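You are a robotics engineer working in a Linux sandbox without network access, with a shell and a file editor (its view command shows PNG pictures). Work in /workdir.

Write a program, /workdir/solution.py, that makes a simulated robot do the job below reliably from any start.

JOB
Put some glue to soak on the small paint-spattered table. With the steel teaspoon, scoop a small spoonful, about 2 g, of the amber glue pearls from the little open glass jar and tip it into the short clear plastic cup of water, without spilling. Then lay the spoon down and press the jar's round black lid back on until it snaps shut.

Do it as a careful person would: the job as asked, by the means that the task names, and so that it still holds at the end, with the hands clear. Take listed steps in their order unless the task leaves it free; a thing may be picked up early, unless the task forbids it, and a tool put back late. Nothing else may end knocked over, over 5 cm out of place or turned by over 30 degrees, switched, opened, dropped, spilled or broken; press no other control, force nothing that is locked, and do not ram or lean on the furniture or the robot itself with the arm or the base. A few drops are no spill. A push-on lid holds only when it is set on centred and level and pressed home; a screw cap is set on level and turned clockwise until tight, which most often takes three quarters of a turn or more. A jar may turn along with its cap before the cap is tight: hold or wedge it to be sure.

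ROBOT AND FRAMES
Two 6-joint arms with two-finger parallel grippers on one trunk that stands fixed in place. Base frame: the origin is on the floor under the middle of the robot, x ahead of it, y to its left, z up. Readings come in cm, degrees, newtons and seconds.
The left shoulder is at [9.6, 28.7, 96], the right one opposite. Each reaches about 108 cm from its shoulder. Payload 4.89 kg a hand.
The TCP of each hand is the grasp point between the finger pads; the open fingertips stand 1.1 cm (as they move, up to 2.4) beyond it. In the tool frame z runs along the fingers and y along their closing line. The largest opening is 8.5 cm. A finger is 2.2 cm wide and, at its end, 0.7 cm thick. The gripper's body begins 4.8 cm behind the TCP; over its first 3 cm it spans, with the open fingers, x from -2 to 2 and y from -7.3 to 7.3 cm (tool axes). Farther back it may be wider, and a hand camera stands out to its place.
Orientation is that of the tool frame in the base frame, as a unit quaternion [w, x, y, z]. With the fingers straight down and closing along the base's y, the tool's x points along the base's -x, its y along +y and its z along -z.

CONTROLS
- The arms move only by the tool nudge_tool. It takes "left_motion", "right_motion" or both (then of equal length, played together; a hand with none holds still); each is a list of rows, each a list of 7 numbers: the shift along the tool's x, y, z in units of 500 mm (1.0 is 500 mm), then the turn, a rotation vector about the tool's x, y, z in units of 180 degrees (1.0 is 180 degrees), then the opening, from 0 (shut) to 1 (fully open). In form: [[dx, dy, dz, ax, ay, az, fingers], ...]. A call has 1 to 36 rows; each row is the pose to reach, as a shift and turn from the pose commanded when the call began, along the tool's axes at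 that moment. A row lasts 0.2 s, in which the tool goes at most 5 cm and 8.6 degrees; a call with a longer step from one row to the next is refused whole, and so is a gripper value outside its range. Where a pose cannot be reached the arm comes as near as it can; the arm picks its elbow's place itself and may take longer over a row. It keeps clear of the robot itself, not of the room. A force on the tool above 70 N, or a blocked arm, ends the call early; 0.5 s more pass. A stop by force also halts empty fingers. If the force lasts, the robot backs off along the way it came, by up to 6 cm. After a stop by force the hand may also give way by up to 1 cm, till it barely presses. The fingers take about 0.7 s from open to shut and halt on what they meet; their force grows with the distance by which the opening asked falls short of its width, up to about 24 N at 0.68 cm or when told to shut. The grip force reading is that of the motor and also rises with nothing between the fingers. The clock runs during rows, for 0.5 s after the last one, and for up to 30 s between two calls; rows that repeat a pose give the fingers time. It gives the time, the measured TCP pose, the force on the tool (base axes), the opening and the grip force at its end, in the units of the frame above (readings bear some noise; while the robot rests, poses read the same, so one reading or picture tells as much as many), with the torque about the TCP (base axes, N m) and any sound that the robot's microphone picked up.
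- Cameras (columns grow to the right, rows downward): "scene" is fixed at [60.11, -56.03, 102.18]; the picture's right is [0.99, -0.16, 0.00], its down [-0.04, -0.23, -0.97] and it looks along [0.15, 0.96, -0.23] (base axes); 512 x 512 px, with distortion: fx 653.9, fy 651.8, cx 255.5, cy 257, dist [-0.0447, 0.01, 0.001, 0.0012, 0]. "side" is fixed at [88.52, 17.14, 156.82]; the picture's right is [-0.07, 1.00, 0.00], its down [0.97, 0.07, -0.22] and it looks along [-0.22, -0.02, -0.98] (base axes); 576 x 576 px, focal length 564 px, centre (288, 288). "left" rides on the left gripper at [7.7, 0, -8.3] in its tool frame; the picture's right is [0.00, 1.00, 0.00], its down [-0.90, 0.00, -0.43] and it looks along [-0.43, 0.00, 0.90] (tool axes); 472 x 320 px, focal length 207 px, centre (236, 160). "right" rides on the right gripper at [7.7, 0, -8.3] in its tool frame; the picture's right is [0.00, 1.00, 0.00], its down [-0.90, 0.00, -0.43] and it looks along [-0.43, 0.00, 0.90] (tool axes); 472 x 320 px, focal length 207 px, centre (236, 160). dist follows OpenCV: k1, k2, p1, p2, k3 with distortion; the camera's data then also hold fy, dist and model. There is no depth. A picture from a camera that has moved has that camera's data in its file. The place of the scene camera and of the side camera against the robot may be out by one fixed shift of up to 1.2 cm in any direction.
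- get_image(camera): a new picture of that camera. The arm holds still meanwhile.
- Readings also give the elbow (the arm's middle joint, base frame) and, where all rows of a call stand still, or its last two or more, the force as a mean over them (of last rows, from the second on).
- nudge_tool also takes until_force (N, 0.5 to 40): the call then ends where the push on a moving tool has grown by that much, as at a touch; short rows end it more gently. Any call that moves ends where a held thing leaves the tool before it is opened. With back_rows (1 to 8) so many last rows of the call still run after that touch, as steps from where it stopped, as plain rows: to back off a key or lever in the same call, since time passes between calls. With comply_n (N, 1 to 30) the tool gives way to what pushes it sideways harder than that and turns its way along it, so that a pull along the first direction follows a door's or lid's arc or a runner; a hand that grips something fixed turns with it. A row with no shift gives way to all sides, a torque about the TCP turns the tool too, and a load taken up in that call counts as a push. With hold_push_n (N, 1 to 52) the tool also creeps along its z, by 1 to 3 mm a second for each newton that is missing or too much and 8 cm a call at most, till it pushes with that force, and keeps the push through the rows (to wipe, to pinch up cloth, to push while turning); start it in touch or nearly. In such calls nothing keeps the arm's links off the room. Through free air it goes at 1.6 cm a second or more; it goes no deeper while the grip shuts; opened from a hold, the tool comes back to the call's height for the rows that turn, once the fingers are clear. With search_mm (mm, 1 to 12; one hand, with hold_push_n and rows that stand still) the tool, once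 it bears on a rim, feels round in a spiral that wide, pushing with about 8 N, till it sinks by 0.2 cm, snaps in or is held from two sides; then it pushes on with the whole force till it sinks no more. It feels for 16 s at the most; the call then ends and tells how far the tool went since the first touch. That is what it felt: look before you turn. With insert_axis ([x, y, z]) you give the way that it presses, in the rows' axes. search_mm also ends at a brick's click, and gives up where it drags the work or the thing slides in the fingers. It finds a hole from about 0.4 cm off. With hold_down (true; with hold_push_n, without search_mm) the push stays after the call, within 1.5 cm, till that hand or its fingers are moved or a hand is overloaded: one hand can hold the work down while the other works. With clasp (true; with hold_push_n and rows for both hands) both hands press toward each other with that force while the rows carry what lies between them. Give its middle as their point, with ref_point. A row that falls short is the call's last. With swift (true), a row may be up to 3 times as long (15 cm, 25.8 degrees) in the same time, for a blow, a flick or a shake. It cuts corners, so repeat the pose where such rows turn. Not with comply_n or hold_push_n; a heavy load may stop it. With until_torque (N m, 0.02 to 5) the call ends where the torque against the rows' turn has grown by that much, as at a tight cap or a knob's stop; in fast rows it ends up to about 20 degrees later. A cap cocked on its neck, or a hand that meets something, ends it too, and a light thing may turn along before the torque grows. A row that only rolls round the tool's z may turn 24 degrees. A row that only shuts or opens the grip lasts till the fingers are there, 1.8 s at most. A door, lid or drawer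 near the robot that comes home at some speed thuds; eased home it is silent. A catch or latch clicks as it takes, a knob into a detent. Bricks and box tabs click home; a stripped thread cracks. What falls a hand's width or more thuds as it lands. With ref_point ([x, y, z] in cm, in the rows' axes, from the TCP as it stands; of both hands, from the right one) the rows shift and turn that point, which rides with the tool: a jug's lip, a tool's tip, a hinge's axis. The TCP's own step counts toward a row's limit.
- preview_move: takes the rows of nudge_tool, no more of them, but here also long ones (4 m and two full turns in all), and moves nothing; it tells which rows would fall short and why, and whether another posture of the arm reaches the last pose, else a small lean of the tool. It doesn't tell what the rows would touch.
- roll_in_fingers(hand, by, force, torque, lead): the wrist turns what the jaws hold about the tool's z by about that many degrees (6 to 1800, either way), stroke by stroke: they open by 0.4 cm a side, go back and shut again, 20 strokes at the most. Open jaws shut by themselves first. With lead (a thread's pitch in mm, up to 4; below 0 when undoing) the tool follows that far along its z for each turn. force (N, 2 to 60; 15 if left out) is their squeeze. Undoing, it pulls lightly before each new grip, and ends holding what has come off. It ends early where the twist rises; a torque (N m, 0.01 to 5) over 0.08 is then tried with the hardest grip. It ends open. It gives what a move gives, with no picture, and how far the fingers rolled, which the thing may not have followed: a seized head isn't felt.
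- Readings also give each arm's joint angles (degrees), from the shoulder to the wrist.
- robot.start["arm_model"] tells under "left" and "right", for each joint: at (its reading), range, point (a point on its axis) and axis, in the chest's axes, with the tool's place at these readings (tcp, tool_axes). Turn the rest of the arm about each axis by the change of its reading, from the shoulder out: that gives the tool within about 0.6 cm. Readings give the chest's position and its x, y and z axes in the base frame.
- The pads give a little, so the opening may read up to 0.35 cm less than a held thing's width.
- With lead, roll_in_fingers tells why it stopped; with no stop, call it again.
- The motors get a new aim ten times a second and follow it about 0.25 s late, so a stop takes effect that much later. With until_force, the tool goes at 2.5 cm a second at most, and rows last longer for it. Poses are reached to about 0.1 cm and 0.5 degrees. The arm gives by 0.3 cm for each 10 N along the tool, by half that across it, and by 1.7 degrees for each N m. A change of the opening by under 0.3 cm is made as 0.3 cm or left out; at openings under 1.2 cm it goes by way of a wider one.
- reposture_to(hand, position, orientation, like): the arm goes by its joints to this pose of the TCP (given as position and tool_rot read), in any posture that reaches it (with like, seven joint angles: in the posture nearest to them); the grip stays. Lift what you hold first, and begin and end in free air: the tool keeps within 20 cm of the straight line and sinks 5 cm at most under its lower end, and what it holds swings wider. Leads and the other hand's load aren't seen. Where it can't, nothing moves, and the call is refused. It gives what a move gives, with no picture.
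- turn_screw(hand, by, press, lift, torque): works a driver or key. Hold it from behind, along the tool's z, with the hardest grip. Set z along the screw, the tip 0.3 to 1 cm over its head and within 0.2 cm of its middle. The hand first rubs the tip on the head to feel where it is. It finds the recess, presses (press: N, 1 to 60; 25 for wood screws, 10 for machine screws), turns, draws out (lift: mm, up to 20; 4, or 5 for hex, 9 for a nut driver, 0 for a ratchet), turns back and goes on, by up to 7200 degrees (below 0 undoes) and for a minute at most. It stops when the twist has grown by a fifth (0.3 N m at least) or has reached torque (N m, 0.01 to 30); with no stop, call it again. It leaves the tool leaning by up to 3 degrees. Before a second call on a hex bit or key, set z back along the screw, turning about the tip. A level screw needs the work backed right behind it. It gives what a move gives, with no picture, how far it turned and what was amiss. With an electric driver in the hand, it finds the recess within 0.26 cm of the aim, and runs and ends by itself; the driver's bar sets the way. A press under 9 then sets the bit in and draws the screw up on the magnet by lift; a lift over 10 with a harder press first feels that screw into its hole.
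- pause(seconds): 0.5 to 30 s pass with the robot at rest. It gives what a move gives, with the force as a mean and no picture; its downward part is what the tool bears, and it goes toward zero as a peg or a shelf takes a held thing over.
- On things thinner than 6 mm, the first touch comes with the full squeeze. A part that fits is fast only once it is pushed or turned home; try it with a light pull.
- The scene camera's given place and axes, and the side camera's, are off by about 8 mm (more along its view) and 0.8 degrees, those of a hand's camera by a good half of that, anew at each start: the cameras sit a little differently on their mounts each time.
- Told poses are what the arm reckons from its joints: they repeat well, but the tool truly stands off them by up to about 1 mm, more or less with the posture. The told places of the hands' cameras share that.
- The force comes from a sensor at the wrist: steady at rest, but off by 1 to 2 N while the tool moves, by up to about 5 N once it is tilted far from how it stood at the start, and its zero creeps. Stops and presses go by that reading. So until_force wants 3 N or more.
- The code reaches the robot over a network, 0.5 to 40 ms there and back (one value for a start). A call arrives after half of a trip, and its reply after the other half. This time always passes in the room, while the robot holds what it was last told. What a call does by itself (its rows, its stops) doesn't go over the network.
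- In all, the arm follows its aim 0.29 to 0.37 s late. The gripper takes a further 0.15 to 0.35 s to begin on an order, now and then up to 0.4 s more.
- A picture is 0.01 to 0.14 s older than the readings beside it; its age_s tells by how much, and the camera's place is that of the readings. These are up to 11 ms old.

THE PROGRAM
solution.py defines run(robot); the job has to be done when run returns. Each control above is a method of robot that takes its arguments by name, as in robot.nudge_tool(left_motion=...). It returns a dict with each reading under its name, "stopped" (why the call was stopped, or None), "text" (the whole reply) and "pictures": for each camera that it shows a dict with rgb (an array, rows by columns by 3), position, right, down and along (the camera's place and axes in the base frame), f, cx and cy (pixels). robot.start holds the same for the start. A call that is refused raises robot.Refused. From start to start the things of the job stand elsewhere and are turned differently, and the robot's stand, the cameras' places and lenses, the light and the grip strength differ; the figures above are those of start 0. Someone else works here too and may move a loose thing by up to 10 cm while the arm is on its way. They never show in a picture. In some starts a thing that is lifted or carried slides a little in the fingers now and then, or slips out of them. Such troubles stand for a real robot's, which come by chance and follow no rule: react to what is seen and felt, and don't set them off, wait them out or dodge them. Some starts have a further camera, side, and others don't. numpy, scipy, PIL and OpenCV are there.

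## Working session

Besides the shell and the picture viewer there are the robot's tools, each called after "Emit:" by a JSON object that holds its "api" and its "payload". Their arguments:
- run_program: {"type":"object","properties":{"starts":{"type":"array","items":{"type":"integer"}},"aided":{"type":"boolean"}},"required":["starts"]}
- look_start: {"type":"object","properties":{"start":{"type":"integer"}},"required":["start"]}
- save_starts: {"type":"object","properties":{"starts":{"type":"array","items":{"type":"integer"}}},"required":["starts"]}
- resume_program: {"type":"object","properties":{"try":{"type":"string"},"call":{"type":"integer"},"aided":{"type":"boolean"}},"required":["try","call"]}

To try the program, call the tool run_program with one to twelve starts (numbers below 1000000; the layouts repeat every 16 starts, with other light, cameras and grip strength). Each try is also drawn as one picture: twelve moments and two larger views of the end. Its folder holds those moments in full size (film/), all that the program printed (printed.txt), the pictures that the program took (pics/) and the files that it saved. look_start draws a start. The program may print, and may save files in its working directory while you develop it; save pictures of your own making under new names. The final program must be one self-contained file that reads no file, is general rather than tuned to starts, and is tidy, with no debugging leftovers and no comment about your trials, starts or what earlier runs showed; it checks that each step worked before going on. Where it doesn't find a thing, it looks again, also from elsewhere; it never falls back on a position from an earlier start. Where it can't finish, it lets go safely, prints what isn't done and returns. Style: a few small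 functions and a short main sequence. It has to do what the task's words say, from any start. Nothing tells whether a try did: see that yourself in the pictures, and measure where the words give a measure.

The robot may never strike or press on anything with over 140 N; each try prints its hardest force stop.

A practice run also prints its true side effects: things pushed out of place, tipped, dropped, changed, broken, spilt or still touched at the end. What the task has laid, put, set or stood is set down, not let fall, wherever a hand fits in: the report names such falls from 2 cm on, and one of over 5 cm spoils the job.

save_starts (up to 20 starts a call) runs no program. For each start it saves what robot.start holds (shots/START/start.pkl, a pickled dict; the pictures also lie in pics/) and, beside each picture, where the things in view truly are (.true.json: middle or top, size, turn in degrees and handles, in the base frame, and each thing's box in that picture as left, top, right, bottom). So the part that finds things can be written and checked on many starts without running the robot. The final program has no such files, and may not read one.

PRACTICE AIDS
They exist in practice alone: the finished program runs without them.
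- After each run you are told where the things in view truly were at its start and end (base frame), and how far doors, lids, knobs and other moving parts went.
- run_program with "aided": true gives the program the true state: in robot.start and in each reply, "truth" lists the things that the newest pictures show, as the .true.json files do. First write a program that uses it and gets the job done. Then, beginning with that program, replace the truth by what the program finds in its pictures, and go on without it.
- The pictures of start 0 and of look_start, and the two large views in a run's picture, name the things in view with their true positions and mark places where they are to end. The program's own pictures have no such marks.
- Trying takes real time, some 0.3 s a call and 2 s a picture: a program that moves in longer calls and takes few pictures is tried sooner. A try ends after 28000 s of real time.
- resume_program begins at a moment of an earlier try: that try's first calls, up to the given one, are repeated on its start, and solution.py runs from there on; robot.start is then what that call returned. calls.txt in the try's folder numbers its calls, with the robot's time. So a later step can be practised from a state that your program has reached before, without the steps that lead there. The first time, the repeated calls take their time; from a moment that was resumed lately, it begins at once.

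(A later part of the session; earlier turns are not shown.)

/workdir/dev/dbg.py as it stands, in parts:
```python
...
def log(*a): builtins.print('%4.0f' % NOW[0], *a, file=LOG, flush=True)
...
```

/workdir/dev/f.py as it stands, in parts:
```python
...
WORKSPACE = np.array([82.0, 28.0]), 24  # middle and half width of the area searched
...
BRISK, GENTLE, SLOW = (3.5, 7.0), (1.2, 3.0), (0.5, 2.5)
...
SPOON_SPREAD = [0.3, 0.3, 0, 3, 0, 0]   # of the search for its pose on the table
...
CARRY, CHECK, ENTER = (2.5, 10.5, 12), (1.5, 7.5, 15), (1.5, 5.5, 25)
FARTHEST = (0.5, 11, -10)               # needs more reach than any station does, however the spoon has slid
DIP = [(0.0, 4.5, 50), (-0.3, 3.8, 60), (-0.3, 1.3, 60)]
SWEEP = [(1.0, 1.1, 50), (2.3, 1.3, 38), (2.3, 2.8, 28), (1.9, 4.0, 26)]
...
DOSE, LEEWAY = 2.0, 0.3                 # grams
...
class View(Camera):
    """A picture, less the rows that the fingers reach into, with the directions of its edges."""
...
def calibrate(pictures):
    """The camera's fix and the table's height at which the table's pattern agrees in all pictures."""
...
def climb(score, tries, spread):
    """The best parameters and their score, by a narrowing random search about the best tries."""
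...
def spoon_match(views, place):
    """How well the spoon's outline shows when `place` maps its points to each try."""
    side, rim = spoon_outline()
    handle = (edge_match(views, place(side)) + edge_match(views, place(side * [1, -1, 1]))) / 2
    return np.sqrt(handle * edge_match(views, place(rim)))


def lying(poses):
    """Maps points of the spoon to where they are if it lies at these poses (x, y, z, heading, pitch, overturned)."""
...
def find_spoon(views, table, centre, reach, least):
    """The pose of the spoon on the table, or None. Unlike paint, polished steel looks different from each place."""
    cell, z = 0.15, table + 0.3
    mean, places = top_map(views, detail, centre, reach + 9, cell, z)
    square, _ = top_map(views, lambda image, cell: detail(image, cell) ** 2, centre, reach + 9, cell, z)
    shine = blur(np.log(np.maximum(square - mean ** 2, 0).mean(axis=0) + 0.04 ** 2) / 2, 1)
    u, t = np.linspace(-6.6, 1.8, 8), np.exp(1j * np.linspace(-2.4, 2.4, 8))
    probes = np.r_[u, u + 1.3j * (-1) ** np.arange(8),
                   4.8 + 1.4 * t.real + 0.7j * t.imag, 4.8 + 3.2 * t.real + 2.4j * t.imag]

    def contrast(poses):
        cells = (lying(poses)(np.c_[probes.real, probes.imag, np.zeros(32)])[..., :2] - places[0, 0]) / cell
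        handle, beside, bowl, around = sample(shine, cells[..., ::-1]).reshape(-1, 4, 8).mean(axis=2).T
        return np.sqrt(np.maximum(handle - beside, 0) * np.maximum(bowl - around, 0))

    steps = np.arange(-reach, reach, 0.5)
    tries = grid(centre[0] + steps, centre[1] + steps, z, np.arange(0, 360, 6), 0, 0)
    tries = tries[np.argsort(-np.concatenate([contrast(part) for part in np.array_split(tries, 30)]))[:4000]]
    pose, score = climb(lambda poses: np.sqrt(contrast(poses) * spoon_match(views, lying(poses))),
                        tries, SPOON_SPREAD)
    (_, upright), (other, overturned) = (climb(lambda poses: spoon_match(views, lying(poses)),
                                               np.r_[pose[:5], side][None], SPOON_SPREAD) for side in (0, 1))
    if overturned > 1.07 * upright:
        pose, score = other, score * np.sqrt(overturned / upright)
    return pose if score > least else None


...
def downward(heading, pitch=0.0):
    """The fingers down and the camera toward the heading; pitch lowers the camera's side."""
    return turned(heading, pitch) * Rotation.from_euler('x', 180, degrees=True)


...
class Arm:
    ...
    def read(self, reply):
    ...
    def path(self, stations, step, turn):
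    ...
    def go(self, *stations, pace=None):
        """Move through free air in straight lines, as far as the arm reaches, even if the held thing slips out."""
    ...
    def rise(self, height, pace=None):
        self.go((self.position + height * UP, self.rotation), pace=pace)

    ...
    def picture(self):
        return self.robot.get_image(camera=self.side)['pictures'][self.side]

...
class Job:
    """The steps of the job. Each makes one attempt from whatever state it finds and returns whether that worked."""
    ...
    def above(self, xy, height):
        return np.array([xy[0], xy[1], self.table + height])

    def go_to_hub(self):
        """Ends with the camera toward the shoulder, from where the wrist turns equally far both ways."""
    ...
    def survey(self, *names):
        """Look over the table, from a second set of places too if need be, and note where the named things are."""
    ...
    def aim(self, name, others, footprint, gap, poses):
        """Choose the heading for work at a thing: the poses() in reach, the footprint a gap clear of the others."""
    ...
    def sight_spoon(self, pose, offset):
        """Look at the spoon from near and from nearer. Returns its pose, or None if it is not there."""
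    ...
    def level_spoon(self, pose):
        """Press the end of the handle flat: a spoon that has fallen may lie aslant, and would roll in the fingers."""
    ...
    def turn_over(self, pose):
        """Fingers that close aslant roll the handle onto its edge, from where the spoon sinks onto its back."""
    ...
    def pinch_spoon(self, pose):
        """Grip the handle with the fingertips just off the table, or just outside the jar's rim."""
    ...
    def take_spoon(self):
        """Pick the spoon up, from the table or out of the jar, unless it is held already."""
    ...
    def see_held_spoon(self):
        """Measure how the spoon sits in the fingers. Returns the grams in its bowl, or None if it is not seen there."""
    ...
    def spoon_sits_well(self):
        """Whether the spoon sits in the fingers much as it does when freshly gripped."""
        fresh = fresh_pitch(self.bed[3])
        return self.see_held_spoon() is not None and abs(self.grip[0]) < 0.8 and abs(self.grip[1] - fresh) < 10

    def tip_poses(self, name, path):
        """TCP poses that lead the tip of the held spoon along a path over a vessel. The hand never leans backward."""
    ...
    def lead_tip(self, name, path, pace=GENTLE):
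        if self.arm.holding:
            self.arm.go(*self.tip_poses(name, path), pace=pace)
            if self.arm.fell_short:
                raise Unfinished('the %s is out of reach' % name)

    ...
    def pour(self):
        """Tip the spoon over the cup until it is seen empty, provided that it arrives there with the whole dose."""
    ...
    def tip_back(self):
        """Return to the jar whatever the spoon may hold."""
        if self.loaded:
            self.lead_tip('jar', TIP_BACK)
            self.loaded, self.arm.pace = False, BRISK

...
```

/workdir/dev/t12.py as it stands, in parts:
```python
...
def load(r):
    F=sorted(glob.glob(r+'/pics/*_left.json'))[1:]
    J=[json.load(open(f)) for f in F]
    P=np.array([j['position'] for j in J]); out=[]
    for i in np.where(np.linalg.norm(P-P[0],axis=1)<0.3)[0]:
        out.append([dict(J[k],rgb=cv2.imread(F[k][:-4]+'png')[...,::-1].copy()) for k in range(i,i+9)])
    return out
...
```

```bash
cd /workdir && sed -n 420,900p dev/f.py
```

```text
        return 'fall short' not in self.robot.preview_move(**self.rows(poses))['text']

    def picture(self):
        return self.robot.get_image(camera=self.side)['pictures'][self.side]

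    def look(self, *stations, pace=None):
        self.go(*stations, pace=pace)
        return View(self.picture(), self.fix)

    def sway_look(self):
        """The mean view of three pictures from a little apart, and how much each pixel changes among them."""
        position, rotation, pictures = self.position, self.rotation, []
        for sway in (0.7, -0.7, 0):
            self.go((position + rotation.apply([0, sway, 0]), rotation), pace=SLOW)
            pictures.append(self.picture())
        frames = np.float32([picture['rgb'] for picture in pictures])
        return View(dict(pictures[-1], rgb=frames.mean(axis=0)), self.fix), frames.std(axis=0).mean(axis=2)


# ---------------------------------------------------------------- the job

class Job:
    """The steps of the job. Each makes one attempt from whatever state it finds and returns whether that worked."""

    def __init__(self, robot):
        self.arm = Arm(robot, 'left')
        self.table = None     # its height
        self.hub = None       # free air over the table, for large turns
        self.at = {}          # where the things stand, as far as known
        self.heading = {}     # the hand's heading for work at each of them
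        self.grip = None      # slide, pitch and yaw of the held spoon
        self.loaded = False   # whether it may have pearls in it
        self.tilt = 45        # the pitch from which on pearls are tipped off it
        self.bed = None       # the pose in which it was first picked up
        self.lid = None       # the hand's position, rotation and view as it gripped the lid

    def above(self, xy, height):
        return np.array([xy[0], xy[1], self.table + height])

    def go_to_hub(self):
        """Ends with the camera toward the shoulder, from where the wrist turns equally far both ways."""
        arm = self.arm
        if self.hub is None:
            return
        if arm.position[2] < self.hub[2] - 1:
            arm.rise(self.hub[2] - arm.position[2])
        facing = np.angle(complex(*SHOULDER - self.hub[:2]), deg=True)
        arm.go((self.hub, arm.rotation), (self.hub, downward(facing)))

    def survey(self, *names):
        """Look over the table, from a second set of places too if need be, and note where the named things are."""
        pictures = []
        self.go_to_hub()
        for lookouts in (LOOKOUTS, SECOND_LOOKOUTS):
            for *position, heading, pitch in lookouts:
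                self.arm.go((np.array(position, float), downward(heading, pitch)))
                pictures.append(self.arm.picture())
            if self.table is None:
                self.arm.fix, self.table = calibrate(pictures)
            views = [View(picture, self.arm.fix) for picture in pictures]
            for name in names:
                self.at[name] = (self.spot_spoon(views) if name == 'spoon' else
                                 find_round(views[-len(lookouts):], name, self.table, *WORKSPACE))
            names = [name for name in names if self.at[name] is None]
            if not names:
                return
        raise Unfinished('not found: ' + ', '.join(names))

    def find_things(self):
        self.survey('spoon', 'jar', 'cup', 'lid')
        self.hub = self.above([np.mean([place[0] for place in self.at.values()]) - 2, self.at['spoon'][1] - 2], 13)
        return True

    def locate(self, name, stations):
        """Look at a round thing from the stations(xy), following it until it is seen where it is expected."""
        for _ in range(5):
            views = [self.arm.look(pose) for pose in stations(self.at[name])]
            found = find_round(views, name, self.table, self.at[name], 3)
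            if found is None:
                found = find_round(views, name, self.table, self.at[name], 12)
            if found is None:
                self.survey(name)
                continue
            moved, self.at[name] = np.linalg.norm(found - self.at[name]), found
            if moved < 1:
                return found
        raise Unfinished('the %s does not stay in view' % name)

    def aim(self, name, others, footprint, gap, poses):
        """Choose the heading for work at a thing: the poses() in reach, the footprint a gap clear of the others."""
        def cost(heading):
            points = complex(*self.at[name]) + footprint * np.exp(1j * np.radians(heading))
            room = min([gap] + [np.abs(points - complex(*self.at[other])).min() for other in others])
            return abs(heading - 180) / 60 - room

        for self.heading[name] in sorted(range(100, 261, 5), key=cost):
            if self.arm.reaches(*poses()):
                return
        raise Unfinished('the %s is out of reach' % name)

    # ---- spoon

    def spot_spoon(self, views):
        """The spoon's pose on the table, or else in the jar, into which it may have fallen."""
        pose = find_spoon(views, self.table, *WORKSPACE, least=0.5 if len(views) > len(LOOKOUTS) else 0.58)
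        if pose is None and self.bed is not None:
            views = [self.arm.look((self.above(self.at['jar'] + [6, side], 14), downward(180))) for side in (-6, 0, 6)]
            pose = find_leaning_spoon(views, self.table, self.at['jar'])
        return pose

    def spoon_poses(self, pose, slide=0.0):
        """Two looking poses over a spoon and the pose to grip it in. The wrist leans away from the table's back."""
        heading, pitch = pose[3:5]
        grip = pose[:3] + turned(heading, pitch).apply(SPOON_GRIP + [slide, 0, 0])
        upright = downward(heading, pitch - fresh_pitch(heading))
        leaning = Rotation.from_euler('y', -20, degrees=True) * downward(heading)
        return [(grip + leaning.apply([0, 0, -back]), leaning) for back in (10, 4.5)] + [(grip, upright)]

    def turn_to_spoon(self, pose):
        """Turn at the hub as near to the spoon's heading as the wrist can. Returns the turn that is left over."""
        self.go_to_hub()
        for offset in np.outer([0, -3, 3, -6, 6, -9, 9, -12, 12], [0, 0, 0, 1, 0, 0]):
            margins = pose + offset + np.outer([-2, 2], [0, 0, 0, 1, 0, 0])
            if all(self.arm.reaches((self.hub, downward(p[3])), *self.spoon_poses(p)) for p in margins):
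                self.arm.go((self.hub, downward(pose[3] + offset[3])))
                return offset
        raise Unfinished('the spoon is out of reach')

    def sight_spoon(self, pose, offset):
        """Look at the spoon from near and from nearer. Returns its pose, or None if it is not there."""
        for stage in (0, 1):
            found = refind_spoon(self.arm.look(self.spoon_poses(pose + offset)[stage]), pose)
            if found is None:
                self.arm.go(self.spoon_poses(pose + offset)[0])
                return None
            pose = found
        return pose

    def level_spoon(self, pose):
        """Press the end of the handle flat: a spoon that has fallen may lie aslant, and would roll in the fingers."""
        arm, rotation = self.arm, downward(pose[3], -20 * np.cos(np.radians(pose[3])))
        touch = pose[:3] + turned(pose[3]).apply([-5.5, 0, 0]) - rotation.apply([0, 0, FINGERTIP])
        arm.fingers(0)
        arm.go((touch + 2 * UP, rotation), pace=GENTLE)
        arm.feel(touch - 0.5 * UP)
        arm.rise(2, SLOW)
        arm.opening = 0.35

    def turn_over(self, pose):
        """Fingers that close aslant roll the handle onto its edge, from where the spoon sinks onto its back."""
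        arm, heading = self.arm, (pose[3] - 90) % 180 + 90
        spot, across = pose[:3] + turned(pose[3]).apply([-4.5, 0, 0]), turned(heading).apply([0, 1, 0])[:2]

        def crowding(side):
            return side * across @ [3, 1] + 3 * (np.linalg.norm(spot[:2] + 9 * side * across - self.at['jar']) < 8)

        def fingertips(height, lean):
            rotation = downward(heading, -10 * np.cos(np.radians(heading))) * Rotation.from_euler('x', lean, degrees=True)
            return spot + height * UP - rotation.apply([0, 0, FINGERTIP]), rotation

        lean, arm.opening = -30 * min((-1, 1), key=crowding), 0.22
        self.go_to_hub()
        arm.go((self.hub, downward(heading)), fingertips(8, 0), fingertips(5, lean))
        arm.feel(fingertips(0, lean)[0])
        arm.fingers(0)
        arm.go(fingertips(2.5, lean), fingertips(2.5, 0), pace=SLOW)
        arm.feel(fingertips(0, 0)[0])
        arm.fingers(0.35)
        arm.rise(3, SLOW)

    def pinch_spoon(self, pose):
        """Grip the handle with the fingertips just off the table, or just outside the jar's rim."""
        arm = self.arm
        grip, upright = self.spoon_poses(pose, -0.5 if pose[4] else 0)[2]
        arm.go((grip + 1.2 * UP, upright), pace=GENTLE)
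        arm.feel(grip - 0.8 * UP)
        if arm.position[2] < grip[2] + 0.4:
            arm.rise(0.15)
            if not arm.grip('spoon', 0, 0.55, 1.2):
                arm.fingers(0.35)
        arm.rise(1.5, SLOW)
        if not pose[4]:
            arm.go(*self.spoon_poses(pose)[1::-1], pace=GENTLE)

    def take_spoon(self):
        """Pick the spoon up, from the table or out of the jar, unless it is held already."""
        arm = self.arm
        if arm.holding:
            return True
        arm.opening = 0.35
        if 'spoon' not in self.at:
            self.survey('spoon')
        pose = self.at.pop('spoon')
        offset, in_jar = self.turn_to_spoon(pose), pose[4] > 0
        pose = self.sight_spoon(pose, offset)
        if pose is not None and self.bed is not None and not in_jar:
            self.level_spoon(pose + offset)
            pose = self.sight_spoon(pose, offset)
        if pose is None:
            return False
        self.bed = pose + offset if self.bed is None else self.bed
        self.pinch_spoon(pose + offset)
        self.grip, self.loaded = np.zeros(3), in_jar
        self.tip_back()
        self.go_to_hub()
        return arm.holding

    def see_held_spoon(self):
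        """Measure how the spoon sits in the fingers. Returns the grams in its bowl, or None if it is not seen there."""
        arm = self.arm
        for _ in range(3):
            if arm.width < 0.36:    # gone, or rolled onto its edge
                break
            view, change = arm.sway_look()
            grip = find_grip(view, change, arm.position, arm.rotation)
            if grip is not None and arm.width >= 0.36:
                self.grip = grip
                return grams_in_bowl(view, spoon_in_hand(arm.position, arm.rotation, grip[None]))
        return None

    def spoon_sits_well(self):
        """Whether the spoon sits in the fingers much as it does when freshly gripped."""
        fresh = fresh_pitch(self.bed[3])
        return self.see_held_spoon() is not None and abs(self.grip[0]) < 0.8 and abs(self.grip[1] - fresh) < 10

    def tip_poses(self, name, path):
        """TCP poses that lead the tip of the held spoon along a path over a vessel. The hand never leans backward."""
        path = [(ahead, height, max(pitch, self.grip[1])) for ahead, height, pitch in path]
        heading, from_tip = self.heading[name], SPOON_GRIP + [self.grip[0], 0, 0] - SPOON_TIP
        tool = Rotation.from_euler('YZ', self.grip[1:], degrees=True).inv() * downward(0)
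        return [(self.above(self.at[name], height) + turned(heading).apply([ahead, 0, 0])
                 + turned(heading, pitch).apply(from_tip), turned(heading, pitch) * tool)
                for ahead, height, pitch in path]

    def lead_tip(self, name, path, pace=GENTLE):
        if self.arm.holding:
            self.arm.go(*self.tip_poses(name, path), pace=pace)
            if self.arm.fell_short:
                raise Unfinished('the %s is out of reach' % name)

    def scoop(self):
        """One stroke through the pearls; what is too much is tipped back, a little at a time."""
        arm = self.arm
        self.locate('cup', lambda xy: [(self.above(xy + [3, 7], 18), downward(180))])
        self.locate('jar', lambda xy: [(self.above(xy + [4, side], 15), downward(180)) for side in (-7, 7)])
        self.aim('jar', ['cup'], np.arange(-13, 17), 9, lambda: self.tip_poses('jar', [FARTHEST] + DIP + SWEEP))
        self.lead_tip('jar', [CARRY], BRISK)
        if not self.spoon_sits_well():
            return False
        self.loaded, arm.pace = True, GENTLE
        self.lead_tip('jar', [CARRY, CHECK, ENTER] + DIP[:-1])
        self.lead_tip('jar', DIP[-1:] + SWEEP, SLOW)
        for pitch in range(self.tilt, 60):
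            self.lead_tip('jar', [(0.5, 4.5, pitch)], (1.0, 1.5))
            self.lead_tip('jar', [ENTER, CHECK])
            grams = self.see_held_spoon()
            if grams is None or grams < DOSE + LEEWAY:
                break
            self.lead_tip('jar', [ENTER])
        self.tilt = min(self.tilt, pitch - 2)
        self.lead_tip('jar', [CARRY])
        return grams is not None and abs(grams - DOSE) < LEEWAY

    def pour(self):
        """Tip the spoon over the cup until it is seen empty, provided that it arrives there with the whole dose."""
        self.aim('cup', [], np.zeros(1), 0, lambda: self.tip_poses('cup', [FARTHEST] + POUR + WITHDRAW))
        self.locate('cup', lambda xy: self.tip_poses('cup', [CARRY]))
        grams = self.see_held_spoon()
        if grams is None or abs(grams - DOSE) > 1.5 * LEEWAY:
            return False
        for _ in range(3):
            self.lead_tip('cup', POUR, (0.7, 3.0))
            self.lead_tip('cup', WITHDRAW)
            if (self.see_held_spoon() or 0) < 0.1:
                self.loaded, self.arm.pace = False, BRISK
                print('About %.1f g of pearls tipped into the cup.' % grams)
                return True
        raise Unfinished('pearls cling to the spoon')

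    def tip_back(self):
        """Return to the jar whatever the spoon may hold."""
        if self.loaded:
            self.lead_tip('jar', TIP_BACK)
            self.loaded, self.arm.pace = False, BRISK

    def spoon_glue(self):
        """After a failed attempt the pearls go back into the jar, and a spoon that has slid is laid down to regrip."""
        if self.take_spoon() and self.scoop() and self.pour():
            return True
        self.tip_back()
        if self.arm.holding and not self.spoon_sits_well():
            self.lay_spoon()
        return False

    def lay_spoon(self):
        """Lay the spoon where it was picked up, and look that it lies there."""
        arm = self.arm
        if not self.take_spoon():
            return False
        self.go_to_hub()
        high, low, (rest, upright) = self.spoon_poses(self.bed)
        arm.go((self.hub, downward(self.bed[3])), high)
        self.see_held_spoon()
        arm.go(low, (rest + 2.2 * UP, upright), pace=GENTLE)
        set_down = arm.holding and arm.feel(rest - UP, force=5)
        arm.fingers(0.35)
        arm.rise(1.5, SLOW)
        slid = np.r_[turned(self.bed[3]).apply([self.grip[0], 0, 0]), 0, 0, 0]
        found = refind_spoon(arm.look(low, high, pace=GENTLE), self.bed - slid)
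        self.go_to_hub()
        if found is not None:
            self.at['spoon'] = found
        return set_down and found is not None

    # ---- lid

    def lid_pose(self, name, height, back=0.0, side=0.0):
        """The hand upright over a thing, or so far back and aside from it."""
        rotation = downward(self.heading[name])
        return self.above(self.at[name], height) - rotation.apply([back, side, 0]), rotation

    def aim_lid(self, name, others, height):
        self.aim(name, others, 1j * np.arange(-7.5, 8), 6.5, lambda: [self.lid_pose(name, h) for h in (12, height)])

    def take_lid(self):
        """Feel for the table on both sides of the lid, then grip the lid by its rim."""
        arm = self.arm
        if arm.holding:
            return True
        arm.opening = 1.0
        if 'lid' not in self.at:
            self.survey('lid')
        self.aim_lid('lid', ['jar', 'cup'], 1)
        self.locate('lid', lambda xy: [self.lid_pose('lid', 11, back=2)])
        self.aim_lid('lid', ['jar', 'cup'], 1)
        arm.go(self.lid_pose('lid', 10))
        middle = self.above(self.at.pop('lid'), 0)
        if arm.feel(middle + 0.3 * UP) and arm.position[2] < self.table + 1.5:
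            arm.rise(0.6)
            if arm.grip('lid', 0.75, 6.95, 7.5):
                self.lid = arm.position, arm.rotation, arm.look()
            else:
                arm.fingers(1.0)
        arm.rise(self.table + 11.5 - arm.position[2], GENTLE)
        return arm.holding

    def put_lid_back(self):
        arm, (position, rotation, _) = self.arm, self.lid
        arm.go((self.above(position, 11.5), rotation))
        arm.feel(position - UP, force=5)
        arm.fingers(1.0)
        arm.rise(10, GENTLE)
        self.at['lid'] = position[:2]

    def set_lid(self):
        """Set the lid on the jar and feel round until it has sunk over the lip. A lid that sits askew is taken anew."""
        arm = self.arm
        if not self.take_lid():
            return False
        gripped, _, view = self.lid
        seat = gripped[2] + LID_SEATED
        self.aim_lid('jar', ['cup'], 5)
        self.locate('jar', lambda xy: [self.lid_pose('jar', 11.5, 7, side) for side in (5, 0, -5)])
        if not has_shifted(view, arm.look(self.lid_pose('jar', 11)), gripped) and arm.holding:
            arm.feel(self.lid_pose('jar', 5)[0], force=3, step=0.2)
            if arm.holding and arm.position[2] > seat:
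                arm.press(9, search_mm=3)
            if arm.holding and arm.position[2] < seat:
                self.at['jar'] = arm.position[:2]
                arm.fingers(1.0)
                arm.rise(4, GENTLE)
                return True
            arm.rise(5, SLOW)
        if arm.holding:
            self.put_lid_back()
        return False

    def press_lid(self):
        """Press the middle of the lid with shut fingers, no harder than it takes."""
        arm = self.arm
        arm.fingers(0)
        arm.go(self.lid_pose('jar', 9))
        snapped = arm.feel(self.lid_pose('jar', 6.5)[0]) and any(arm.press(force) for force in (20, 35, 50))
        arm.rise(6, GENTLE)
        return snapped

    def let_go(self):
        """Put down what the hand still holds."""
        if self.arm.holding == 'spoon':
            self.lay_spoon()
        if self.arm.holding == 'lid':
            self.put_lid_back()


def run(robot):
    job = Job(robot)
    steps = [('find the things', job.find_things, 1), ('put the glue to soak', job.spoon_glue, 15),
             ('lay the spoon down', job.lay_spoon, 3), ('set the lid on the jar', job.set_lid, 8),
             ('press the lid shut', job.press_lid, 3)]
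    try:
        Arm(robot, 'right').go((PARK, downward(180)))
        while steps:
            _, step, attempts = steps[0]
            if not any(step() for _ in range(attempts)):
                raise Unfinished('no attempt worked')
            steps.pop(0)
    except (Unfinished, robot.Refused) as problem:
        print('Not done: %s (%s).' % (', '.join(name for name, _, _ in steps), problem))
    for step in (job.tip_back, job.let_go, job.go_to_hub):
        with contextlib.suppress(Unfinished, robot.Refused):
            step()
```

```bash
cd /workdir && cat dev/dbg.py; cat dev/e21.py; cat dev/t12.py; cat dev/pics.py; ls; ls dev
```

```text
# ---- logging wrapper (development only)
import builtins, pickle, functools
LOG = open('log.txt', 'w'); NOW = [0]; SC = []; SHOTS = []; TRUE = [None]
def log(*a): builtins.print('%4.0f' % NOW[0], *a, file=LOG, flush=True)
def fm(v):
    if isinstance(v, (np.ndarray, float, np.floating)): return str(np.round(v, 2))
    return str(v)
_climb = climb
def climb(*a):
    r = _climb(*a); SC.append(round(float(r[1]), 2)); return r
def _wrap(name):
    f = globals()[name]
    def g(*a, **k):
        SC.clear(); r = f(*a, **k); log(' ', name, *[x for x in a if isinstance(x, str)], fm(r), SC or ''); return r
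    globals()[name] = g
for _n in ('find_spoon', 'find_leaning_spoon', 'refind_spoon', 'find_grip', 'grams_in_bowl', 'has_shifted', 'find_round'): _wrap(_n)
def _meth(cls, name):
    f = getattr(cls, name, None)
    if f is None: return
    def g(self, *a, **k):
        r = f(self, *a, **k); arm = getattr(self, 'arm', self)
        log(name, *[x for x in a if isinstance(x, str)], '->', fm(r), 'w%.2f' % arm.width, np.round(arm.position, 1), TRUE[0] or ''); return r
    setattr(cls, name, g)
for _n in ('take_spoon', 'turn_over', 'level_spoon', 'scoop', 'pour', 'lay_spoon', 'take_lid', 'put_lid_back', 'set_lid', 'press_lid'): _meth(Job, _n)
for _n in ('grip', 'feel'): _meth(Arm, _n)
_read = Arm.read
def _r(self, reply):
    was = self.holding; _read(self, reply); NOW[0] = reply['time']
    if was and not self.holding: log('SLIPPED', was, self.width, np.round(self.position, 1))
    if self.fell_short: log('SHORT', np.round(self.position, 1))
    if self.side == 'left' and 'truth' in reply:
        t = reply['truth']['things'] if isinstance(reply['truth'], dict) else reply['truth']
        for s in t:
            if s['name'] == 'teaspoon': TRUE[0] = 'TRUE %s yaw %s tilt %s mid %s' % (s['centre'], s['yaw'], s.get('tilt'), np.round(self.rotation.inv().apply(s['centre'] - self.position), 2))
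Arm.read = _r
_run = run
def run(robot):
    globals()['print'] = lambda *a: (log(*a), builtins.print(*a))
    _run(robot)

def overturn(job, pose):
    arm, heading = job.arm, (pose[3] - 90) % 180 + 90
    spot, across = pose[:3] + turned(pose[3]).apply([-1.2, 0, 0]), turned(heading).apply([0, 1, 0])[:2]
    def at(height, lean):
        r = downward(heading) * Rotation.from_euler('x', lean, degrees=True)
        return spot + height * UP - r.apply([0, 0, 2.4]), r
    lean = -25 * min((-1, 1), key=lambda s: s * across @ [3, -1]); arm.opening = 0.17
    job.go_to_hub(); arm.go((job.hub, downward(heading)), at(8, 0), at(4, lean)); arm.feel(at(0, lean)[0]); arm.fingers(0); w = arm.width
    arm.go(at(2.5, lean), at(2.5, -0.8 * lean), pace=SLOW); arm.feel(at(0, -0.8 * lean)[0]); arm.fingers(0.35); arm.rise(3, SLOW); arm.go(at(8, 0))
    log('GEN', w)

def run(robot):
    job = Job(robot); arm = job.arm
    Arm(robot, 'right').go((PARK, downward(180)))
    job.find_things()
    z = job.at['spoon'][2]
    def truth():
        t = robot.get_image(camera='left')['truth']; t = t['things'] if isinstance(t, dict) else t
        s = [s for s in t if s['name'] == 'teaspoon'][0]
        return np.r_[s['centre'][:2], z, s['yaw'], 0, s.get('tilt', 0) > 90], s.get('tilt', 0)
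    seen = 0
    for _ in range(8):
        p, tilt = truth(); log('BEFORE tilt', tilt, p)
        if p[5]:
            if seen < 2:
                seen += 1
                try: job.survey('spoon'); q = job.at['spoon']; log('SEEN', np.round(q - p, 2)); p = q if q[5] else p
                except Unfinished as e: log('NOTSEEN', e)
            job.turn_over(p)
        else: overturn(job, p)
    log('BEFORE tilt', truth()[1])
import sys,pickle,glob,json; sys.path.insert(0,'dev')
from f import *
from multiprocessing import Pool
def load(r):
    F=sorted(glob.glob(r+'/pics/*_left.json'))[1:]
    J=[json.load(open(f)) for f in F]
    P=np.array([j['position'] for j in J]); out=[]
    for i in np.where(np.linalg.norm(P-P[0],axis=1)<0.3)[0]:
        out.append([dict(J[k],rgb=cv2.imread(F[k][:-4]+'png')[...,::-1].copy()) for k in range(i,i+9)])
    return out
def job(r):
    S=load(r); fix,table=calibrate(S[0]); res=[]
    for n,s in enumerate(S):
        views=[View(p,fix) for p in s]
        pose=find_spoon(views,table,*WORKSPACE,least=0)
        def model(c,k):
            return lambda poses: spoon_match(views,lambda pts: lying(poses)(np.c_[pts[:,:2],c-pts[:,2]-k*pts[:,0]]))
        up=climb(lambda p: spoon_match(views,lying(p)),pose[None],[.3,.3,0,2,0])
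        dn=climb(model(1.58,.052),pose[None],[.3,.3,0,2,0])
        fr=climb(model(1.58,.052),dn[0][None],[.2,.2,0.2,2,2])
        res.append('%s %d up %.2f over %.2f free %.2f %s dz %.2f'%(r[5:],n,up[1],dn[1],fr[1],np.round(fr[0],1),fr[0][2]-pose[2]))
    return '\n'.join(res)
if __name__=='__main__':
    with Pool(6) as p:
        for t in p.imap(job,sys.argv[1:]): print(t,flush=True)
import sys,glob,json,cv2,numpy as np,re
r=sys.argv[1]; a,b=int(sys.argv[2]),int(sys.argv[3]); sc=float(sys.argv[4]) if len(sys.argv)>4 else .6; step=int(sys.argv[5]) if len(sys.argv)>5 else 1
ims=[]
for f in [f for f in sorted(glob.glob(r+'/pics/*_left.png')) if a<=int(f.split('/')[-1][:3])<=b][::step]:
    n=int(f.split('/')[-1][:3])
    im=cv2.resize(cv2.imread(f),None,fx=sc,fy=sc,interpolation=cv2.INTER_AREA); cv2.putText(im,str(n),(3,15),0,.5,(0,255,255),2); ims.append(im)
k=int(1420/ims[0].shape[1])
while len(ims)%k: ims.append(ims[0]*0)
cv2.imwrite('v.png',np.vstack([np.hstack(ims[i:i+k]) for i in range(0,len(ims),k)]))
dev
m_scene0.png
m_scene1.png
m_side0.png
m_side1.png
mont.py
ov.py
pics
runs
shots
solution.py
start0
v.png
v1.png
v2.png
D.pkl
b1.py
b2.py
b3.py
b4.py
base.py
bed.py
bed2.py
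bed3.py
cal0.py
calall.py
count.py
count2.py
dbg.py
e1.py
e10.py
e11.py
e12.py
e13.py
e14.py
e15.py
e16.py
e17.py
e18.py
e19.py
e2.py
e20.py
e21.py
e3.py
e4.py
e5.py
e6.py
e7.py
e8.py
e9.py
exp1.py
exp2.py
exp3.py
exp4.py
exp5.py
exp6.py
exp7.py
f.py
fill2.py
fills.py
final.py
final_044.py
grid.py
held.py
incup.py
lay.py
log.py
meas.py
meas2.py
ov.py
per.py
pics.py
runs
shots.py
show.py
sol.py
sol_030.py
sol_034.py
sol_042.py
sol_v1.py
sol_v2.py
stray.py
strip.py
t1.py
t10.py
t11.py
t12.py
t13.py
t2.py
t3.py
t4.py
t5.py
t6.py
t7.py
t8.py
t9.py
x0.npy
```

```bash
cd /workdir && ls runs | tail -50 | tr '\n' ' '; nproc; cat runs/044_start97/printed.txt; tail -30 runs/044_start97/calls.txt; cat dev/incup.py
```

```text
039_start71 039_start72 039_start73 039_start74 039_start75 039_start76 039_start77 039_start78 039_start79 040_start72 040_start76 040_start77 040_start78 041_start75 042_start75 042_start80 042_start81 042_start82 042_start83 042_start84 042_start85 042_start91 043_start80 043_start81 043_start82 043_start84 044_start86 044_start87 044_start88 044_start89 044_start90 044_start92 044_start93 044_start94 044_start95 044_start96 044_start97 044_start98 045_start86 045_start87 045_start96 045_start97 046_start82 046_start84 047_start80 047_start82 047_start84 047_start90 047_start92 047_start95 2
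About 1.6 g of pearls tipped into the cup.
Not done: lay the spoon down, set the lid on the jar, press the lid shut (not found: spoon).
97 163.8 s get_image
98 166.0 s nudge_tool
99 166.0 s get_image
100 173.6 s nudge_tool
101 173.7 s get_image
102 175.0 s nudge_tool
103 175.1 s get_image
104 176.4 s nudge_tool
105 176.4 s get_image
106 182.3 s nudge_tool
107 182.3 s get_image
108 185.6 s nudge_tool
109 185.7 s get_image
110 187.6 s nudge_tool
111 187.6 s get_image
112 190.2 s nudge_tool
113 190.2 s get_image
114 192.7 s nudge_tool
115 192.7 s get_image
116 194.7 s nudge_tool
117 194.7 s get_image
118 198.0 s nudge_tool
119 198.0 s get_image
120 209.5 s nudge_tool
121 209.6 s get_image
122 210.9 s nudge_tool
123 210.9 s get_image
124 212.3 s nudge_tool
125 212.3 s get_image
126 217.7 s nudge_tool
import sys,pickle,re; sys.path.insert(0,'dev')
from sol import *
ims=[]
for r in sys.argv[1:]:
    sh,fix,z,bowls=pickle.load(open(r+'/shots.pkl','rb'))
    c=[np.array(m.split(),float) for m in re.findall(r'locate cup \[(.*?)\]',open(r+'/log.txt').read())][-1]
    X,Y=np.meshgrid(np.arange(-3,3,.0125),np.arange(-3,3,.0125),indexing='ij')
    for s in sh:
        if s[0]=='incup':
            v=View(s[1],fix); uv=v.project(np.dstack([X+c[0],Y+c[1],np.full_like(X,z+.5)])).astype(np.float32)
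            im=cv2.remap(s[1]['rgb'],uv,None,cv2.INTER_LANCZOS4)[...,::-1].astype(np.float32)
            m=np.median(im.reshape(-1,3),0); ims.append(np.clip((im-m)*3+128,0,255).astype(np.uint8))
while len(ims)%4: ims.append(ims[0]*0)
cv2.imwrite('v.png',np.vstack([np.hstack(ims[i:i+4]) for i in range(0,len(ims),4)]))
```

```bash
cd /workdir && python - <<'E'
s=open('dev/f.py').read()
def rep(a,b):
    global s
    assert s.count(a)==1,(s.count(a),a)
    s=s.replace(a,b)
rep('''    pose, score = climb(lambda poses: np.sqrt(contrast(poses) * spoon_match(views, lying(poses))),
                        tries, SPOON_SPREAD)
    (_, upright), (other, overturned) = (climb(lambda poses: spoon_match(views, lying(poses)),
                                               np.r_[pose[:5], side][None], SPOON_SPREAD) for side in (0, 1))
    if overturned > 1.07 * upright:
        pose, score = other, score * np.sqrt(overturned / upright)
    return pose if score > least else None
''','''    tries = np.vstack([tries, tries + [0, 0, 0, 0, 0, 1]])
    pose, score = climb(lambda poses: np.sqrt(contrast(poses) * spoon_match(views, lying(poses))),
                        tries, SPOON_SPREAD)
    sides = [climb(lambda poses: spoon_match(views, lying(poses)), np.r_[pose[:5], side][None], SPOON_SPREAD)
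             for side in (0, 1)]
    return sides[int(sides[1][1] > 1.07 * sides[0][1])][0] if score > least else None
''')
open('dev/f.py','w').write(s)
E
cat > dev/t14.py <<'E'
import sys,pickle,glob,json; sys.path.insert(0,'dev')
import f
from f import *
from multiprocessing import Pool
from t12 import load
def job(r):
    S=load(r); fix,table=calibrate(S[0]); res=[]
    for n,s in enumerate(S):
        if len(s)<9: continue
        views=[View(p,fix) for p in s]
        sc=[]; c=f.climb
        def cl(*a):
            x=c(*a); sc.append(round(float(x[1]),2)); return x
        f.climb=cl
        pose=find_spoon(views,table,*WORKSPACE,least=0); f.climb=c
        res.append('%s %d %s %s'%(r[5:],n,sc,np.round(pose,1)))
    return '\n'.join(res)
if __name__=='__main__':
    with Pool(2) as p:
        for t in p.imap(job,sys.argv[1:]): print(t,flush=True)
E
time python dev/t14.py runs/045_start96 runs/044_start87 runs/046_start84 runs/047_start80 runs/044_start97 runs/044_start86; grep -h -E "BEFORE|SEEN|find_spoon" runs/046_start84/log.txt runs/047_start80/log.txt
```

```text
045_start96 0 [0.93, 0.65, 0.55] [87.3 32.7 66.3 22.3  0.   0. ]
045_start96 1 [0.76, 0.39, 0.49] [76.9 32.5 66.3 39.7  0.   1. ]
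045_start96 2 [0.83, 0.54, 0.49] [88.6 31.9 66.3  6.   0.   0. ]
044_start87 0 [1.18, 0.98, 0.64] [84.  32.2 66.4 11.6  0.   0. ]
044_start87 1 [0.72, 0.49, 0.63] [ 84.4  31.3  66.4 134.8   0.    1. ]
044_start87 2 [1.03, 0.61, 0.83] [80.6 31.2 66.4 11.   0.   1. ]
044_start87 3 [0.9, 0.7, 0.52] [ 84.2  31.3  66.4 346.8   0.    0. ]
046_start84 0 [0.86, 0.62, 0.5] [78.9 36.3 66.4 15.1  0.   0. ]
047_start80 0 [1.1, 0.9, 0.65] [87.3 32.4 66.4 25.5  0.   0. ]
047_start80 1 [0.96, 0.54, 0.77] [87.6 31.3 66.4 18.8  0.   1. ]
047_start80 2 [0.61, 0.31, 0.51] [ 88.   28.7  66.4 353.3   0.    1. ]
044_start97 0 [0.95, 0.68, 0.48] [ 82.7  31.1  66.4 183.2   0.    0. ]
044_start97 1 [0.49, 0.54, 0.5] [102.5  40.7  66.4  96.    0.    0. ]
044_start86 0 [0.97, 0.86, 0.61] [75.6 31.8 66.4  2.   0.   0. ]
044_start86 1 [0.91, 0.64, 0.49] [ 73.2  32.   66.4 355.1   0.    0. ]
044_start86 2 [0.46, 0.26, 0.33] [ 62.   36.8  66.4 100.2   0.    1. ]
  24   find_spoon [78.93 36.16 66.37 16.84  0.    0.  ] [0.86, 0.62, 0.5]
  44 BEFORE tilt 1
  69 BEFORE tilt 177
  89 BEFORE tilt 177
 111 BEFORE tilt 5
 128 BEFORE tilt 1
 144 BEFORE tilt 5
 161 BEFORE tilt 1
 178 BEFORE tilt 18
 196 BEFORE tilt 18
 210 BEFORE tilt 18
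  24   find_spoon [87.33 32.42 66.4  25.54  0.    0.  ] [1.1, 0.9, 0.65]
  24 BEFORE tilt 1 [87.2        32.5        66.39785019 25.          0.          0.        ]
  63 BEFORE tilt 177 [87.5        31.4        66.39785019 19.          0.          1.        ]
  88   find_spoon [87.56 31.32 66.4  18.89  0.    1.  ] [0.8, 0.54, 0.77]
  88 SEEN [ 0.06 -0.08  0.   -0.11  0.    0.  ]
 115 BEFORE tilt 13 [87.9        29.8        66.39785019  5.          0.          0.        ]
 140 BEFORE tilt 177 [88.3        28.8        66.39785019 -5.          0.          1.        ]
 165   find_spoon None [0.49, 0.58, 0.5]
 188   find_spoon [103.62  17.5   66.4  249.2    0.     0.  ] [0.51, 0.68, 0.56]
 188 SEEN [ 15.32 -11.3    0.   254.2    0.    -1.  ]
 217 BEFORE tilt 18 [ 87.8         27.          66.39785019 -14.           0.
 243 BEFORE tilt 18 [88.         28.4        66.39785019  1.          0.          0.        ]
 270 BEFORE tilt 18 [88.         28.3        66.39785019  4.          0.          0.        ]
 294 BEFORE tilt 18 [88.1        28.2        66.39785019  6.          0.          0.        ]
 319 BEFORE tilt 18
real	1m11.910s
user	1m55.308s
sys	0m3.882s
```

```bash
cd /workdir && python - <<'E'
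s=open('dev/f.py').read()
def rep(a,b):
    global s
    assert s.count(a)==1,(s.count(a),a)
    s=s.replace(a,b)
rep("least=0.5 if len","least=0.54 if len")
rep('''        pose = self.sight_spoon(pose, offset)
        if pose is not None and self.bed is not None and not in_jar:
            self.level_spoon(pose + offset)
            pose = self.sight_spoon(pose, offset)
        if pose is None:
            return False
        self.bed = pose + offset if self.bed is None else self.bed
        self.pinch_spoon(pose + offset)
        self.grip, self.loaded = np.zeros(3), in_jar
        self.tip_back()
        self.go_to_hub()
        return arm.holding
''','''        pose = self.sight_spoon(pose, offset)
        if pose is not None and pose[5]:
            self.turn_over(pose)
            return False
        if pose is not None and self.bed is not None and not in_jar:
            self.level_spoon(pose + offset)
            pose = self.sight_spoon(pose, offset)
        if pose is None:
            return False
        self.bed = pose + offset if self.bed is None else self.bed
        self.pinch_spoon(pose + offset)
        self.grip = np.zeros(3)
        if in_jar:
            self.loaded, arm.pace = True, GENTLE
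            if abs(pose[3] - self.heading.get('jar', np.inf)) > 60:
                self.go_to_hub()
                self.aim_at_jar()
            self.tip_back()
        self.go_to_hub()
        return arm.holding
''')
rep('''    def scoop(self):
        """One stroke through the pearls; what is too much is tipped back, a little at a time."""
''','''    def aim_at_jar(self):
        self.aim('jar', ['cup'], np.arange(-13, 17), 9, lambda: self.tip_poses('jar', [FARTHEST] + DIP + SWEEP))

    def scoop(self):
        """One stroke through the pearls; what is too much is tipped back, a little at a time. Returns the grams."""
''')
rep('''        self.aim('jar', ['cup'], np.arange(-13, 17), 9, lambda: self.tip_poses('jar', [FARTHEST] + DIP + SWEEP))
        self.lead_tip('jar', [CARRY], BRISK)
        if not self.spoon_sits_well():
            return False
''','''        self.aim_at_jar()
        self.lead_tip('jar', [CARRY], BRISK)
        if not self.spoon_sits_well():
            return 0
''')
rep('''            grams = self.see_held_spoon()
            if grams is None or grams < DOSE + LEEWAY:
                break
''','''            grams = self.see_held_spoon() or 0
            if grams < DOSE + LEEWAY:
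                break
''')
rep('''        return grams is not None and abs(grams - DOSE) < LEEWAY
''','''        return grams
''')
rep('''        if self.take_spoon() and self.scoop() and self.pour():
            return True
        self.tip_back()
        if self.arm.holding and not self.spoon_sits_well():
''','''        grams = self.scoop() if self.take_spoon() else 0
        if abs(grams - DOSE) < LEEWAY and self.pour():
            return True
        self.tip_back()
        if self.arm.holding and not (grams > 0.2 and self.spoon_sits_well()):
''')
rep('''        if found is not None:
            self.at['spoon'] = found
''','')
rep("job.lay_spoon, 3)","job.lay_spoon, 8)")
open('dev/f.py','w').write(s)
E
awk 'length>120{print FILENAME": "FNR}' dev/f.py; grep -n "get_image\|nudge" runs/044_start97/calls.txt | sed -n 60,100p | tr '\n' ' '; ls runs/044_start97 runs/044_start97/pics | head -70 | tr '\n' ' '
```

```text
dev/f.py: 275
dev/f.py: 576
63:63 115.7 s get_image 64:64 117.2 s nudge_tool 65:65 117.2 s get_image 66:66 118.5 s nudge_tool 67:67 118.6 s get_image 68:68 120.8 s nudge_tool 70:70 123.5 s nudge_tool 71:71 123.6 s get_image 72:72 125.2 s nudge_tool 73:73 125.3 s get_image 74:74 126.8 s nudge_tool 75:75 126.8 s get_image 76:76 128.2 s nudge_tool 77:77 128.2 s get_image 78:78 134.7 s nudge_tool 79:79 137.4 s nudge_tool 80:80 141.1 s nudge_tool 81:81 143.5 s nudge_tool 82:82 145.4 s nudge_tool 83:83 145.4 s get_image 84:84 148.5 s nudge_tool 85:85 148.6 s get_image 86:86 150.1 s nudge_tool 87:87 150.1 s get_image 88:88 153.6 s nudge_tool 89:89 153.6 s get_image 90:90 155.4 s nudge_tool 91:91 155.4 s get_image 92:92 158.9 s nudge_tool 93:93 158.9 s get_image 94:94 160.7 s nudge_tool 95:95 160.7 s get_image 96:96 163.8 s nudge_tool 97:97 163.8 s get_image 98:98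 166.0 s nudge_tool 99:99 166.0 s get_image 100:100 173.6 s nudge_tool 101:101 173.7 s get_image 102:102 175.0 s nudge_tool 103:103 175.1 s get_image 104:104 176.4 s nudge_tool runs/044_start97: calls.txt film film.png pics printed.txt solution.py  runs/044_start97/pics: 000_left.json 000_left.png 000_right.json 000_right.png 000_scene.json 000_scene.png 000_side.json 000_side.png 004_left.json 004_left.png 006_left.json 006_left.png 008_left.json 008_left.png 011_left.json 011_left.png 013_left.json 013_left.png 016_left.json 016_left.png 018_left.json 018_left.png 020_left.json 020_left.png 023_left.json 023_left.png 030_left.json 030_left.png 032_left.json 032_left.png 044_left.json 044_left.png 046_left.json 046_left.png 049_left.json 049_left.png 053_left.json 053_left.png 055_left.json 055_left.png 058_left.json 058_left.png 067_left.json 067_left.png 069_left.json 069_left.png 071_left.json 071_left.png 078_left.json 078_left.png 080_left.json 080_left.png 082_left.json 082_left.png 087_left.json 087_left.png 089_left.json 089_left.png 091_left.json 091_left.png 094_left.json 
```

```bash
cd /workdir && cat > dev/e22.py <<'E'

def run(robot):
    job = Job(robot); arm = job.arm
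    def truth():
        t = robot.get_image(camera='left')['truth']; t = t['things'] if isinstance(t, dict) else t
        for s in t:
            if s['name'] == 'teaspoon' or 'cup' in s['name']: log('TRUTH', {k: v for k, v in s.items() if k != 'box'})
    truth()
    arm.opening = 0.35
    arm.rise(5)
    job.survey('jar', 'cup')
    truth()
    S = []
    for h, dx in ((17, 6), (17, 2)):
        for side in (-6, 0, 6):
            arm.go((job.above(job.at['cup'] + [dx, side], h), downward(180)))
            S.append(arm.picture())
        truth()
    pickle.dump((S, arm.fix, job.table, job.at), open('s.pkl', 'wb'))
    robot.pause(seconds=20); truth()
    robot.pause(seconds=20); truth()
E
cat dev/f.py dev/dbg.py dev/e22.py > solution.py
```

```text
(no output)
```

Emit:
{"api": "resume_program", "payload": {"try": "044_start97", "call": 82, "aided": true}}

```text
start 97: the program ran to its end; ended at 226 s after 39 calls; force stops 0; side effects: spoon tipped; picture: runs/048_start97/film.png
truly, at the start (base frame, cm): teaspoon middle [82.7, 31.0, 67.1], turned -176.0 degrees; glue pearls jar middle [75.0, 22.0, 68.5], turned -90.0 degrees; plastic water cup middle [76.4, 12.1, 69.9], turned -113.0 degrees; square-headed lily slat middle [55.6, 65.9, 98.2], turned 0.0 degrees; coppered lily slat middle [47.5, 65.9, 97.9], turned 0.0 degrees; pale lily slat middle [64.1, 65.9, 98.1], turned 0.0 degrees; water lily slat middle [39.5, 65.9, 97.9], turned 0.0 degrees; grape slat middle [72.9, 65.9, 98.0], turned 0.0 degrees; laurel slat middle [31.8, 65.8, 97.6], turned 0.0 degrees; paint rag middle [73.3, 45.6, 67.9], its own corners [[65.0, 44.1, 65.7], [78.7, 41.1, 66.4], [81.0, 46.0, 66.4], [68.0, 49.4, 66.1]], 36% lying open; silvered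 olive slat middle [24.0, 65.8, 97.5], turned 0.0 degrees; rinsing mug middle [81.0, 52.4, 69.6], turned 135.0 degrees; plastic palette middle [84.3, 37.0, 66.2], turned -90.0 degrees; glue pearls lid middle [88.0, 19.0, 66.6], turned -90.0 degrees; bead string middle [19.8, 61.9, 65.7]
truly, at the end (base frame, cm): teaspoon middle [76.1, 10.5, 72.3], turned 100.0 degrees; glue pearls jar middle [75.0, 22.0, 68.5], turned -90.0 degrees; plastic water cup middle [76.3, 12.6, 69.9], turned 21.0 degrees; glue pearls lid middle [88.0, 19.0, 66.6], turned -90.0 degrees; fine brush middle [95.9, 17.7, 66.2], turned 94.0 degrees; plastic palette middle [84.3, 37.0, 66.2], turned -90.0 degrees; fine brush middle [97.8, 15.4, 66.4], turned 87.0 degrees; fine brush middle [99.3, 14.9, 66.3], turned 87.0 degrees; violet pot lid middle [104.6, 19.7, 73.6], turned -91.0 degrees; fine brush middle [100.5, 13.2, 66.3], turned 87.0 degrees; red ochre pot lid middle [104.6, 13.7, 73.6], turned -89.0 degrees; green earth pot lid middle [104.6, 25.6, 73.6], turned -88.0 degrees; fine brush middle [105.6, 13.4, 74.2], turned 95.0 degrees; violet paint pot middle [104.6, 19.7, 70.6], turned -91.0 degrees; fine brush middle [106.4, 17.2, 74.2], turned 95.0 degrees; red ochre paint pot middle [104.6, 13.7, 70.6], turned -89.0 degrees
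```

```bash
cd /workdir; cat runs/048_start97/log.txt; ls runs/048_start97/pics | tr '\n' ' '; python - <<'E'
import pickle,cv2,numpy as np
S,fix,table,at=pickle.load(open('runs/048_start97/s.pkl','rb'))
ims=[s['rgb'][...,::-1] for s in S]
cv2.imwrite('v.png',np.vstack([np.hstack(ims[:3]),np.hstack(ims[3:])]))
print(table,at)
E
```

```text
 145 TRUTH {'name': 'teaspoon', 'centre': [76.1, 10.5, 72.3], 'size': [14.0, 2.9, 1.4], 'yaw': 100.0, 'tilt': 59, 'foot_top_z': [65.8, 78.7], 'handles': [[76.3, 9.5, 73.9]]}
 145 TRUTH {'name': 'plastic water cup', 'centre': [76.3, 12.6, 69.9], 'size': [7.4, 7.4, 7.8], 'yaw': 21.0, 'tilt': 0, 'foot_top_z': [66.0, 73.8]}
 168   find_round jar [74.99 22.14] [0.44]
 168   find_round cup [76.29 12.64] [1.44]
 168 TRUTH {'name': 'teaspoon', 'centre': [76.1, 10.5, 72.3], 'size': [14.0, 2.9, 1.4], 'yaw': 100.0, 'tilt': 59, 'foot_top_z': [65.8, 78.7], 'handles': [[76.3, 9.5, 73.9]]}
 168 TRUTH {'name': 'plastic water cup', 'centre': [76.3, 12.6, 69.9], 'size': [7.4, 7.4, 7.8], 'yaw': 21.0, 'tilt': 0, 'foot_top_z': [66.0, 73.8]}
 180 TRUTH {'name': 'teaspoon', 'centre': [76.1, 10.5, 72.3], 'size': [14.0, 2.9, 1.4], 'yaw': 100.0, 'tilt': 59, 'foot_top_z': [65.8, 78.7], 'handles': [[76.3, 9.5, 73.9]]}
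 180 TRUTH {'name': 'plastic water cup', 'centre': [76.3, 12.6, 69.9], 'size': [7.4, 7.4, 7.8], 'yaw': 21.0, 'tilt': 0, 'foot_top_z': [66.0, 73.8]}
 185 TRUTH {'name': 'teaspoon', 'centre': [76.1, 10.5, 72.3], 'size': [14.0, 2.9, 1.4], 'yaw': 100.0, 'tilt': 59, 'foot_top_z': [65.8, 78.7], 'handles': [[76.3, 9.5, 73.9]]}
 185 TRUTH {'name': 'plastic water cup', 'centre': [76.3, 12.6, 69.9], 'size': [7.4, 7.4, 7.8], 'yaw': 21.0, 'tilt': 0, 'foot_top_z': [66.0, 73.8]}
 185 TRUTH {'name': 'teaspoon', 'centre': [76.1, 10.5, 72.3], 'size': [14.0, 2.9, 1.4], 'yaw': 100.0, 'tilt': 59, 'foot_top_z': [65.8, 78.7], 'handles': [[76.3, 9.5, 73.9]]}
 185 TRUTH {'name': 'plastic water cup', 'centre': [76.3, 12.6, 69.9], 'size': [7.4, 7.4, 7.8], 'yaw': 21.0, 'tilt': 0, 'foot_top_z': [66.0, 73.8]}
 185 TRUTH {'name': 'teaspoon', 'centre': [76.1, 10.5, 72.3], 'size': [14.0, 2.9, 1.4], 'yaw': 100.0, 'tilt': 59, 'foot_top_z': [65.8, 78.7], 'handles': [[76.3, 9.5, 73.9]]}
 185 TRUTH {'name': 'plastic water cup', 'centre': [76.3, 12.6, 69.9], 'size': [7.4, 7.4, 7.8], 'yaw': 21.0, 'tilt': 0, 'foot_top_z': [66.0, 73.8]}
103_left.json 103_left.png 106_left.json 106_left.png 108_left.json 108_left.png 110_left.json 110_left.png 113_left.json 113_left.png 115_left.json 115_left.png 117_left.json 117_left.png 119_left.json 119_left.png 122_left.json 122_left.png 124_left.json 124_left.png 125_left.json 125_left.png 128_left.json 128_left.png 130_left.json 130_left.png 132_left.json 132_left.png 133_left.json 133_left.png 135_left.json 135_left.png 137_left.json 137_left.png 140_left.json 140_left.png 141_left.json 141_left.png 144_left.json 144_left.png 147_left.json 147_left.png 66.03563903980921 {'jar': array([74.9878388 , 22.13748747]), 'cup': array([76.28717517, 12.6440462 ])}
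```

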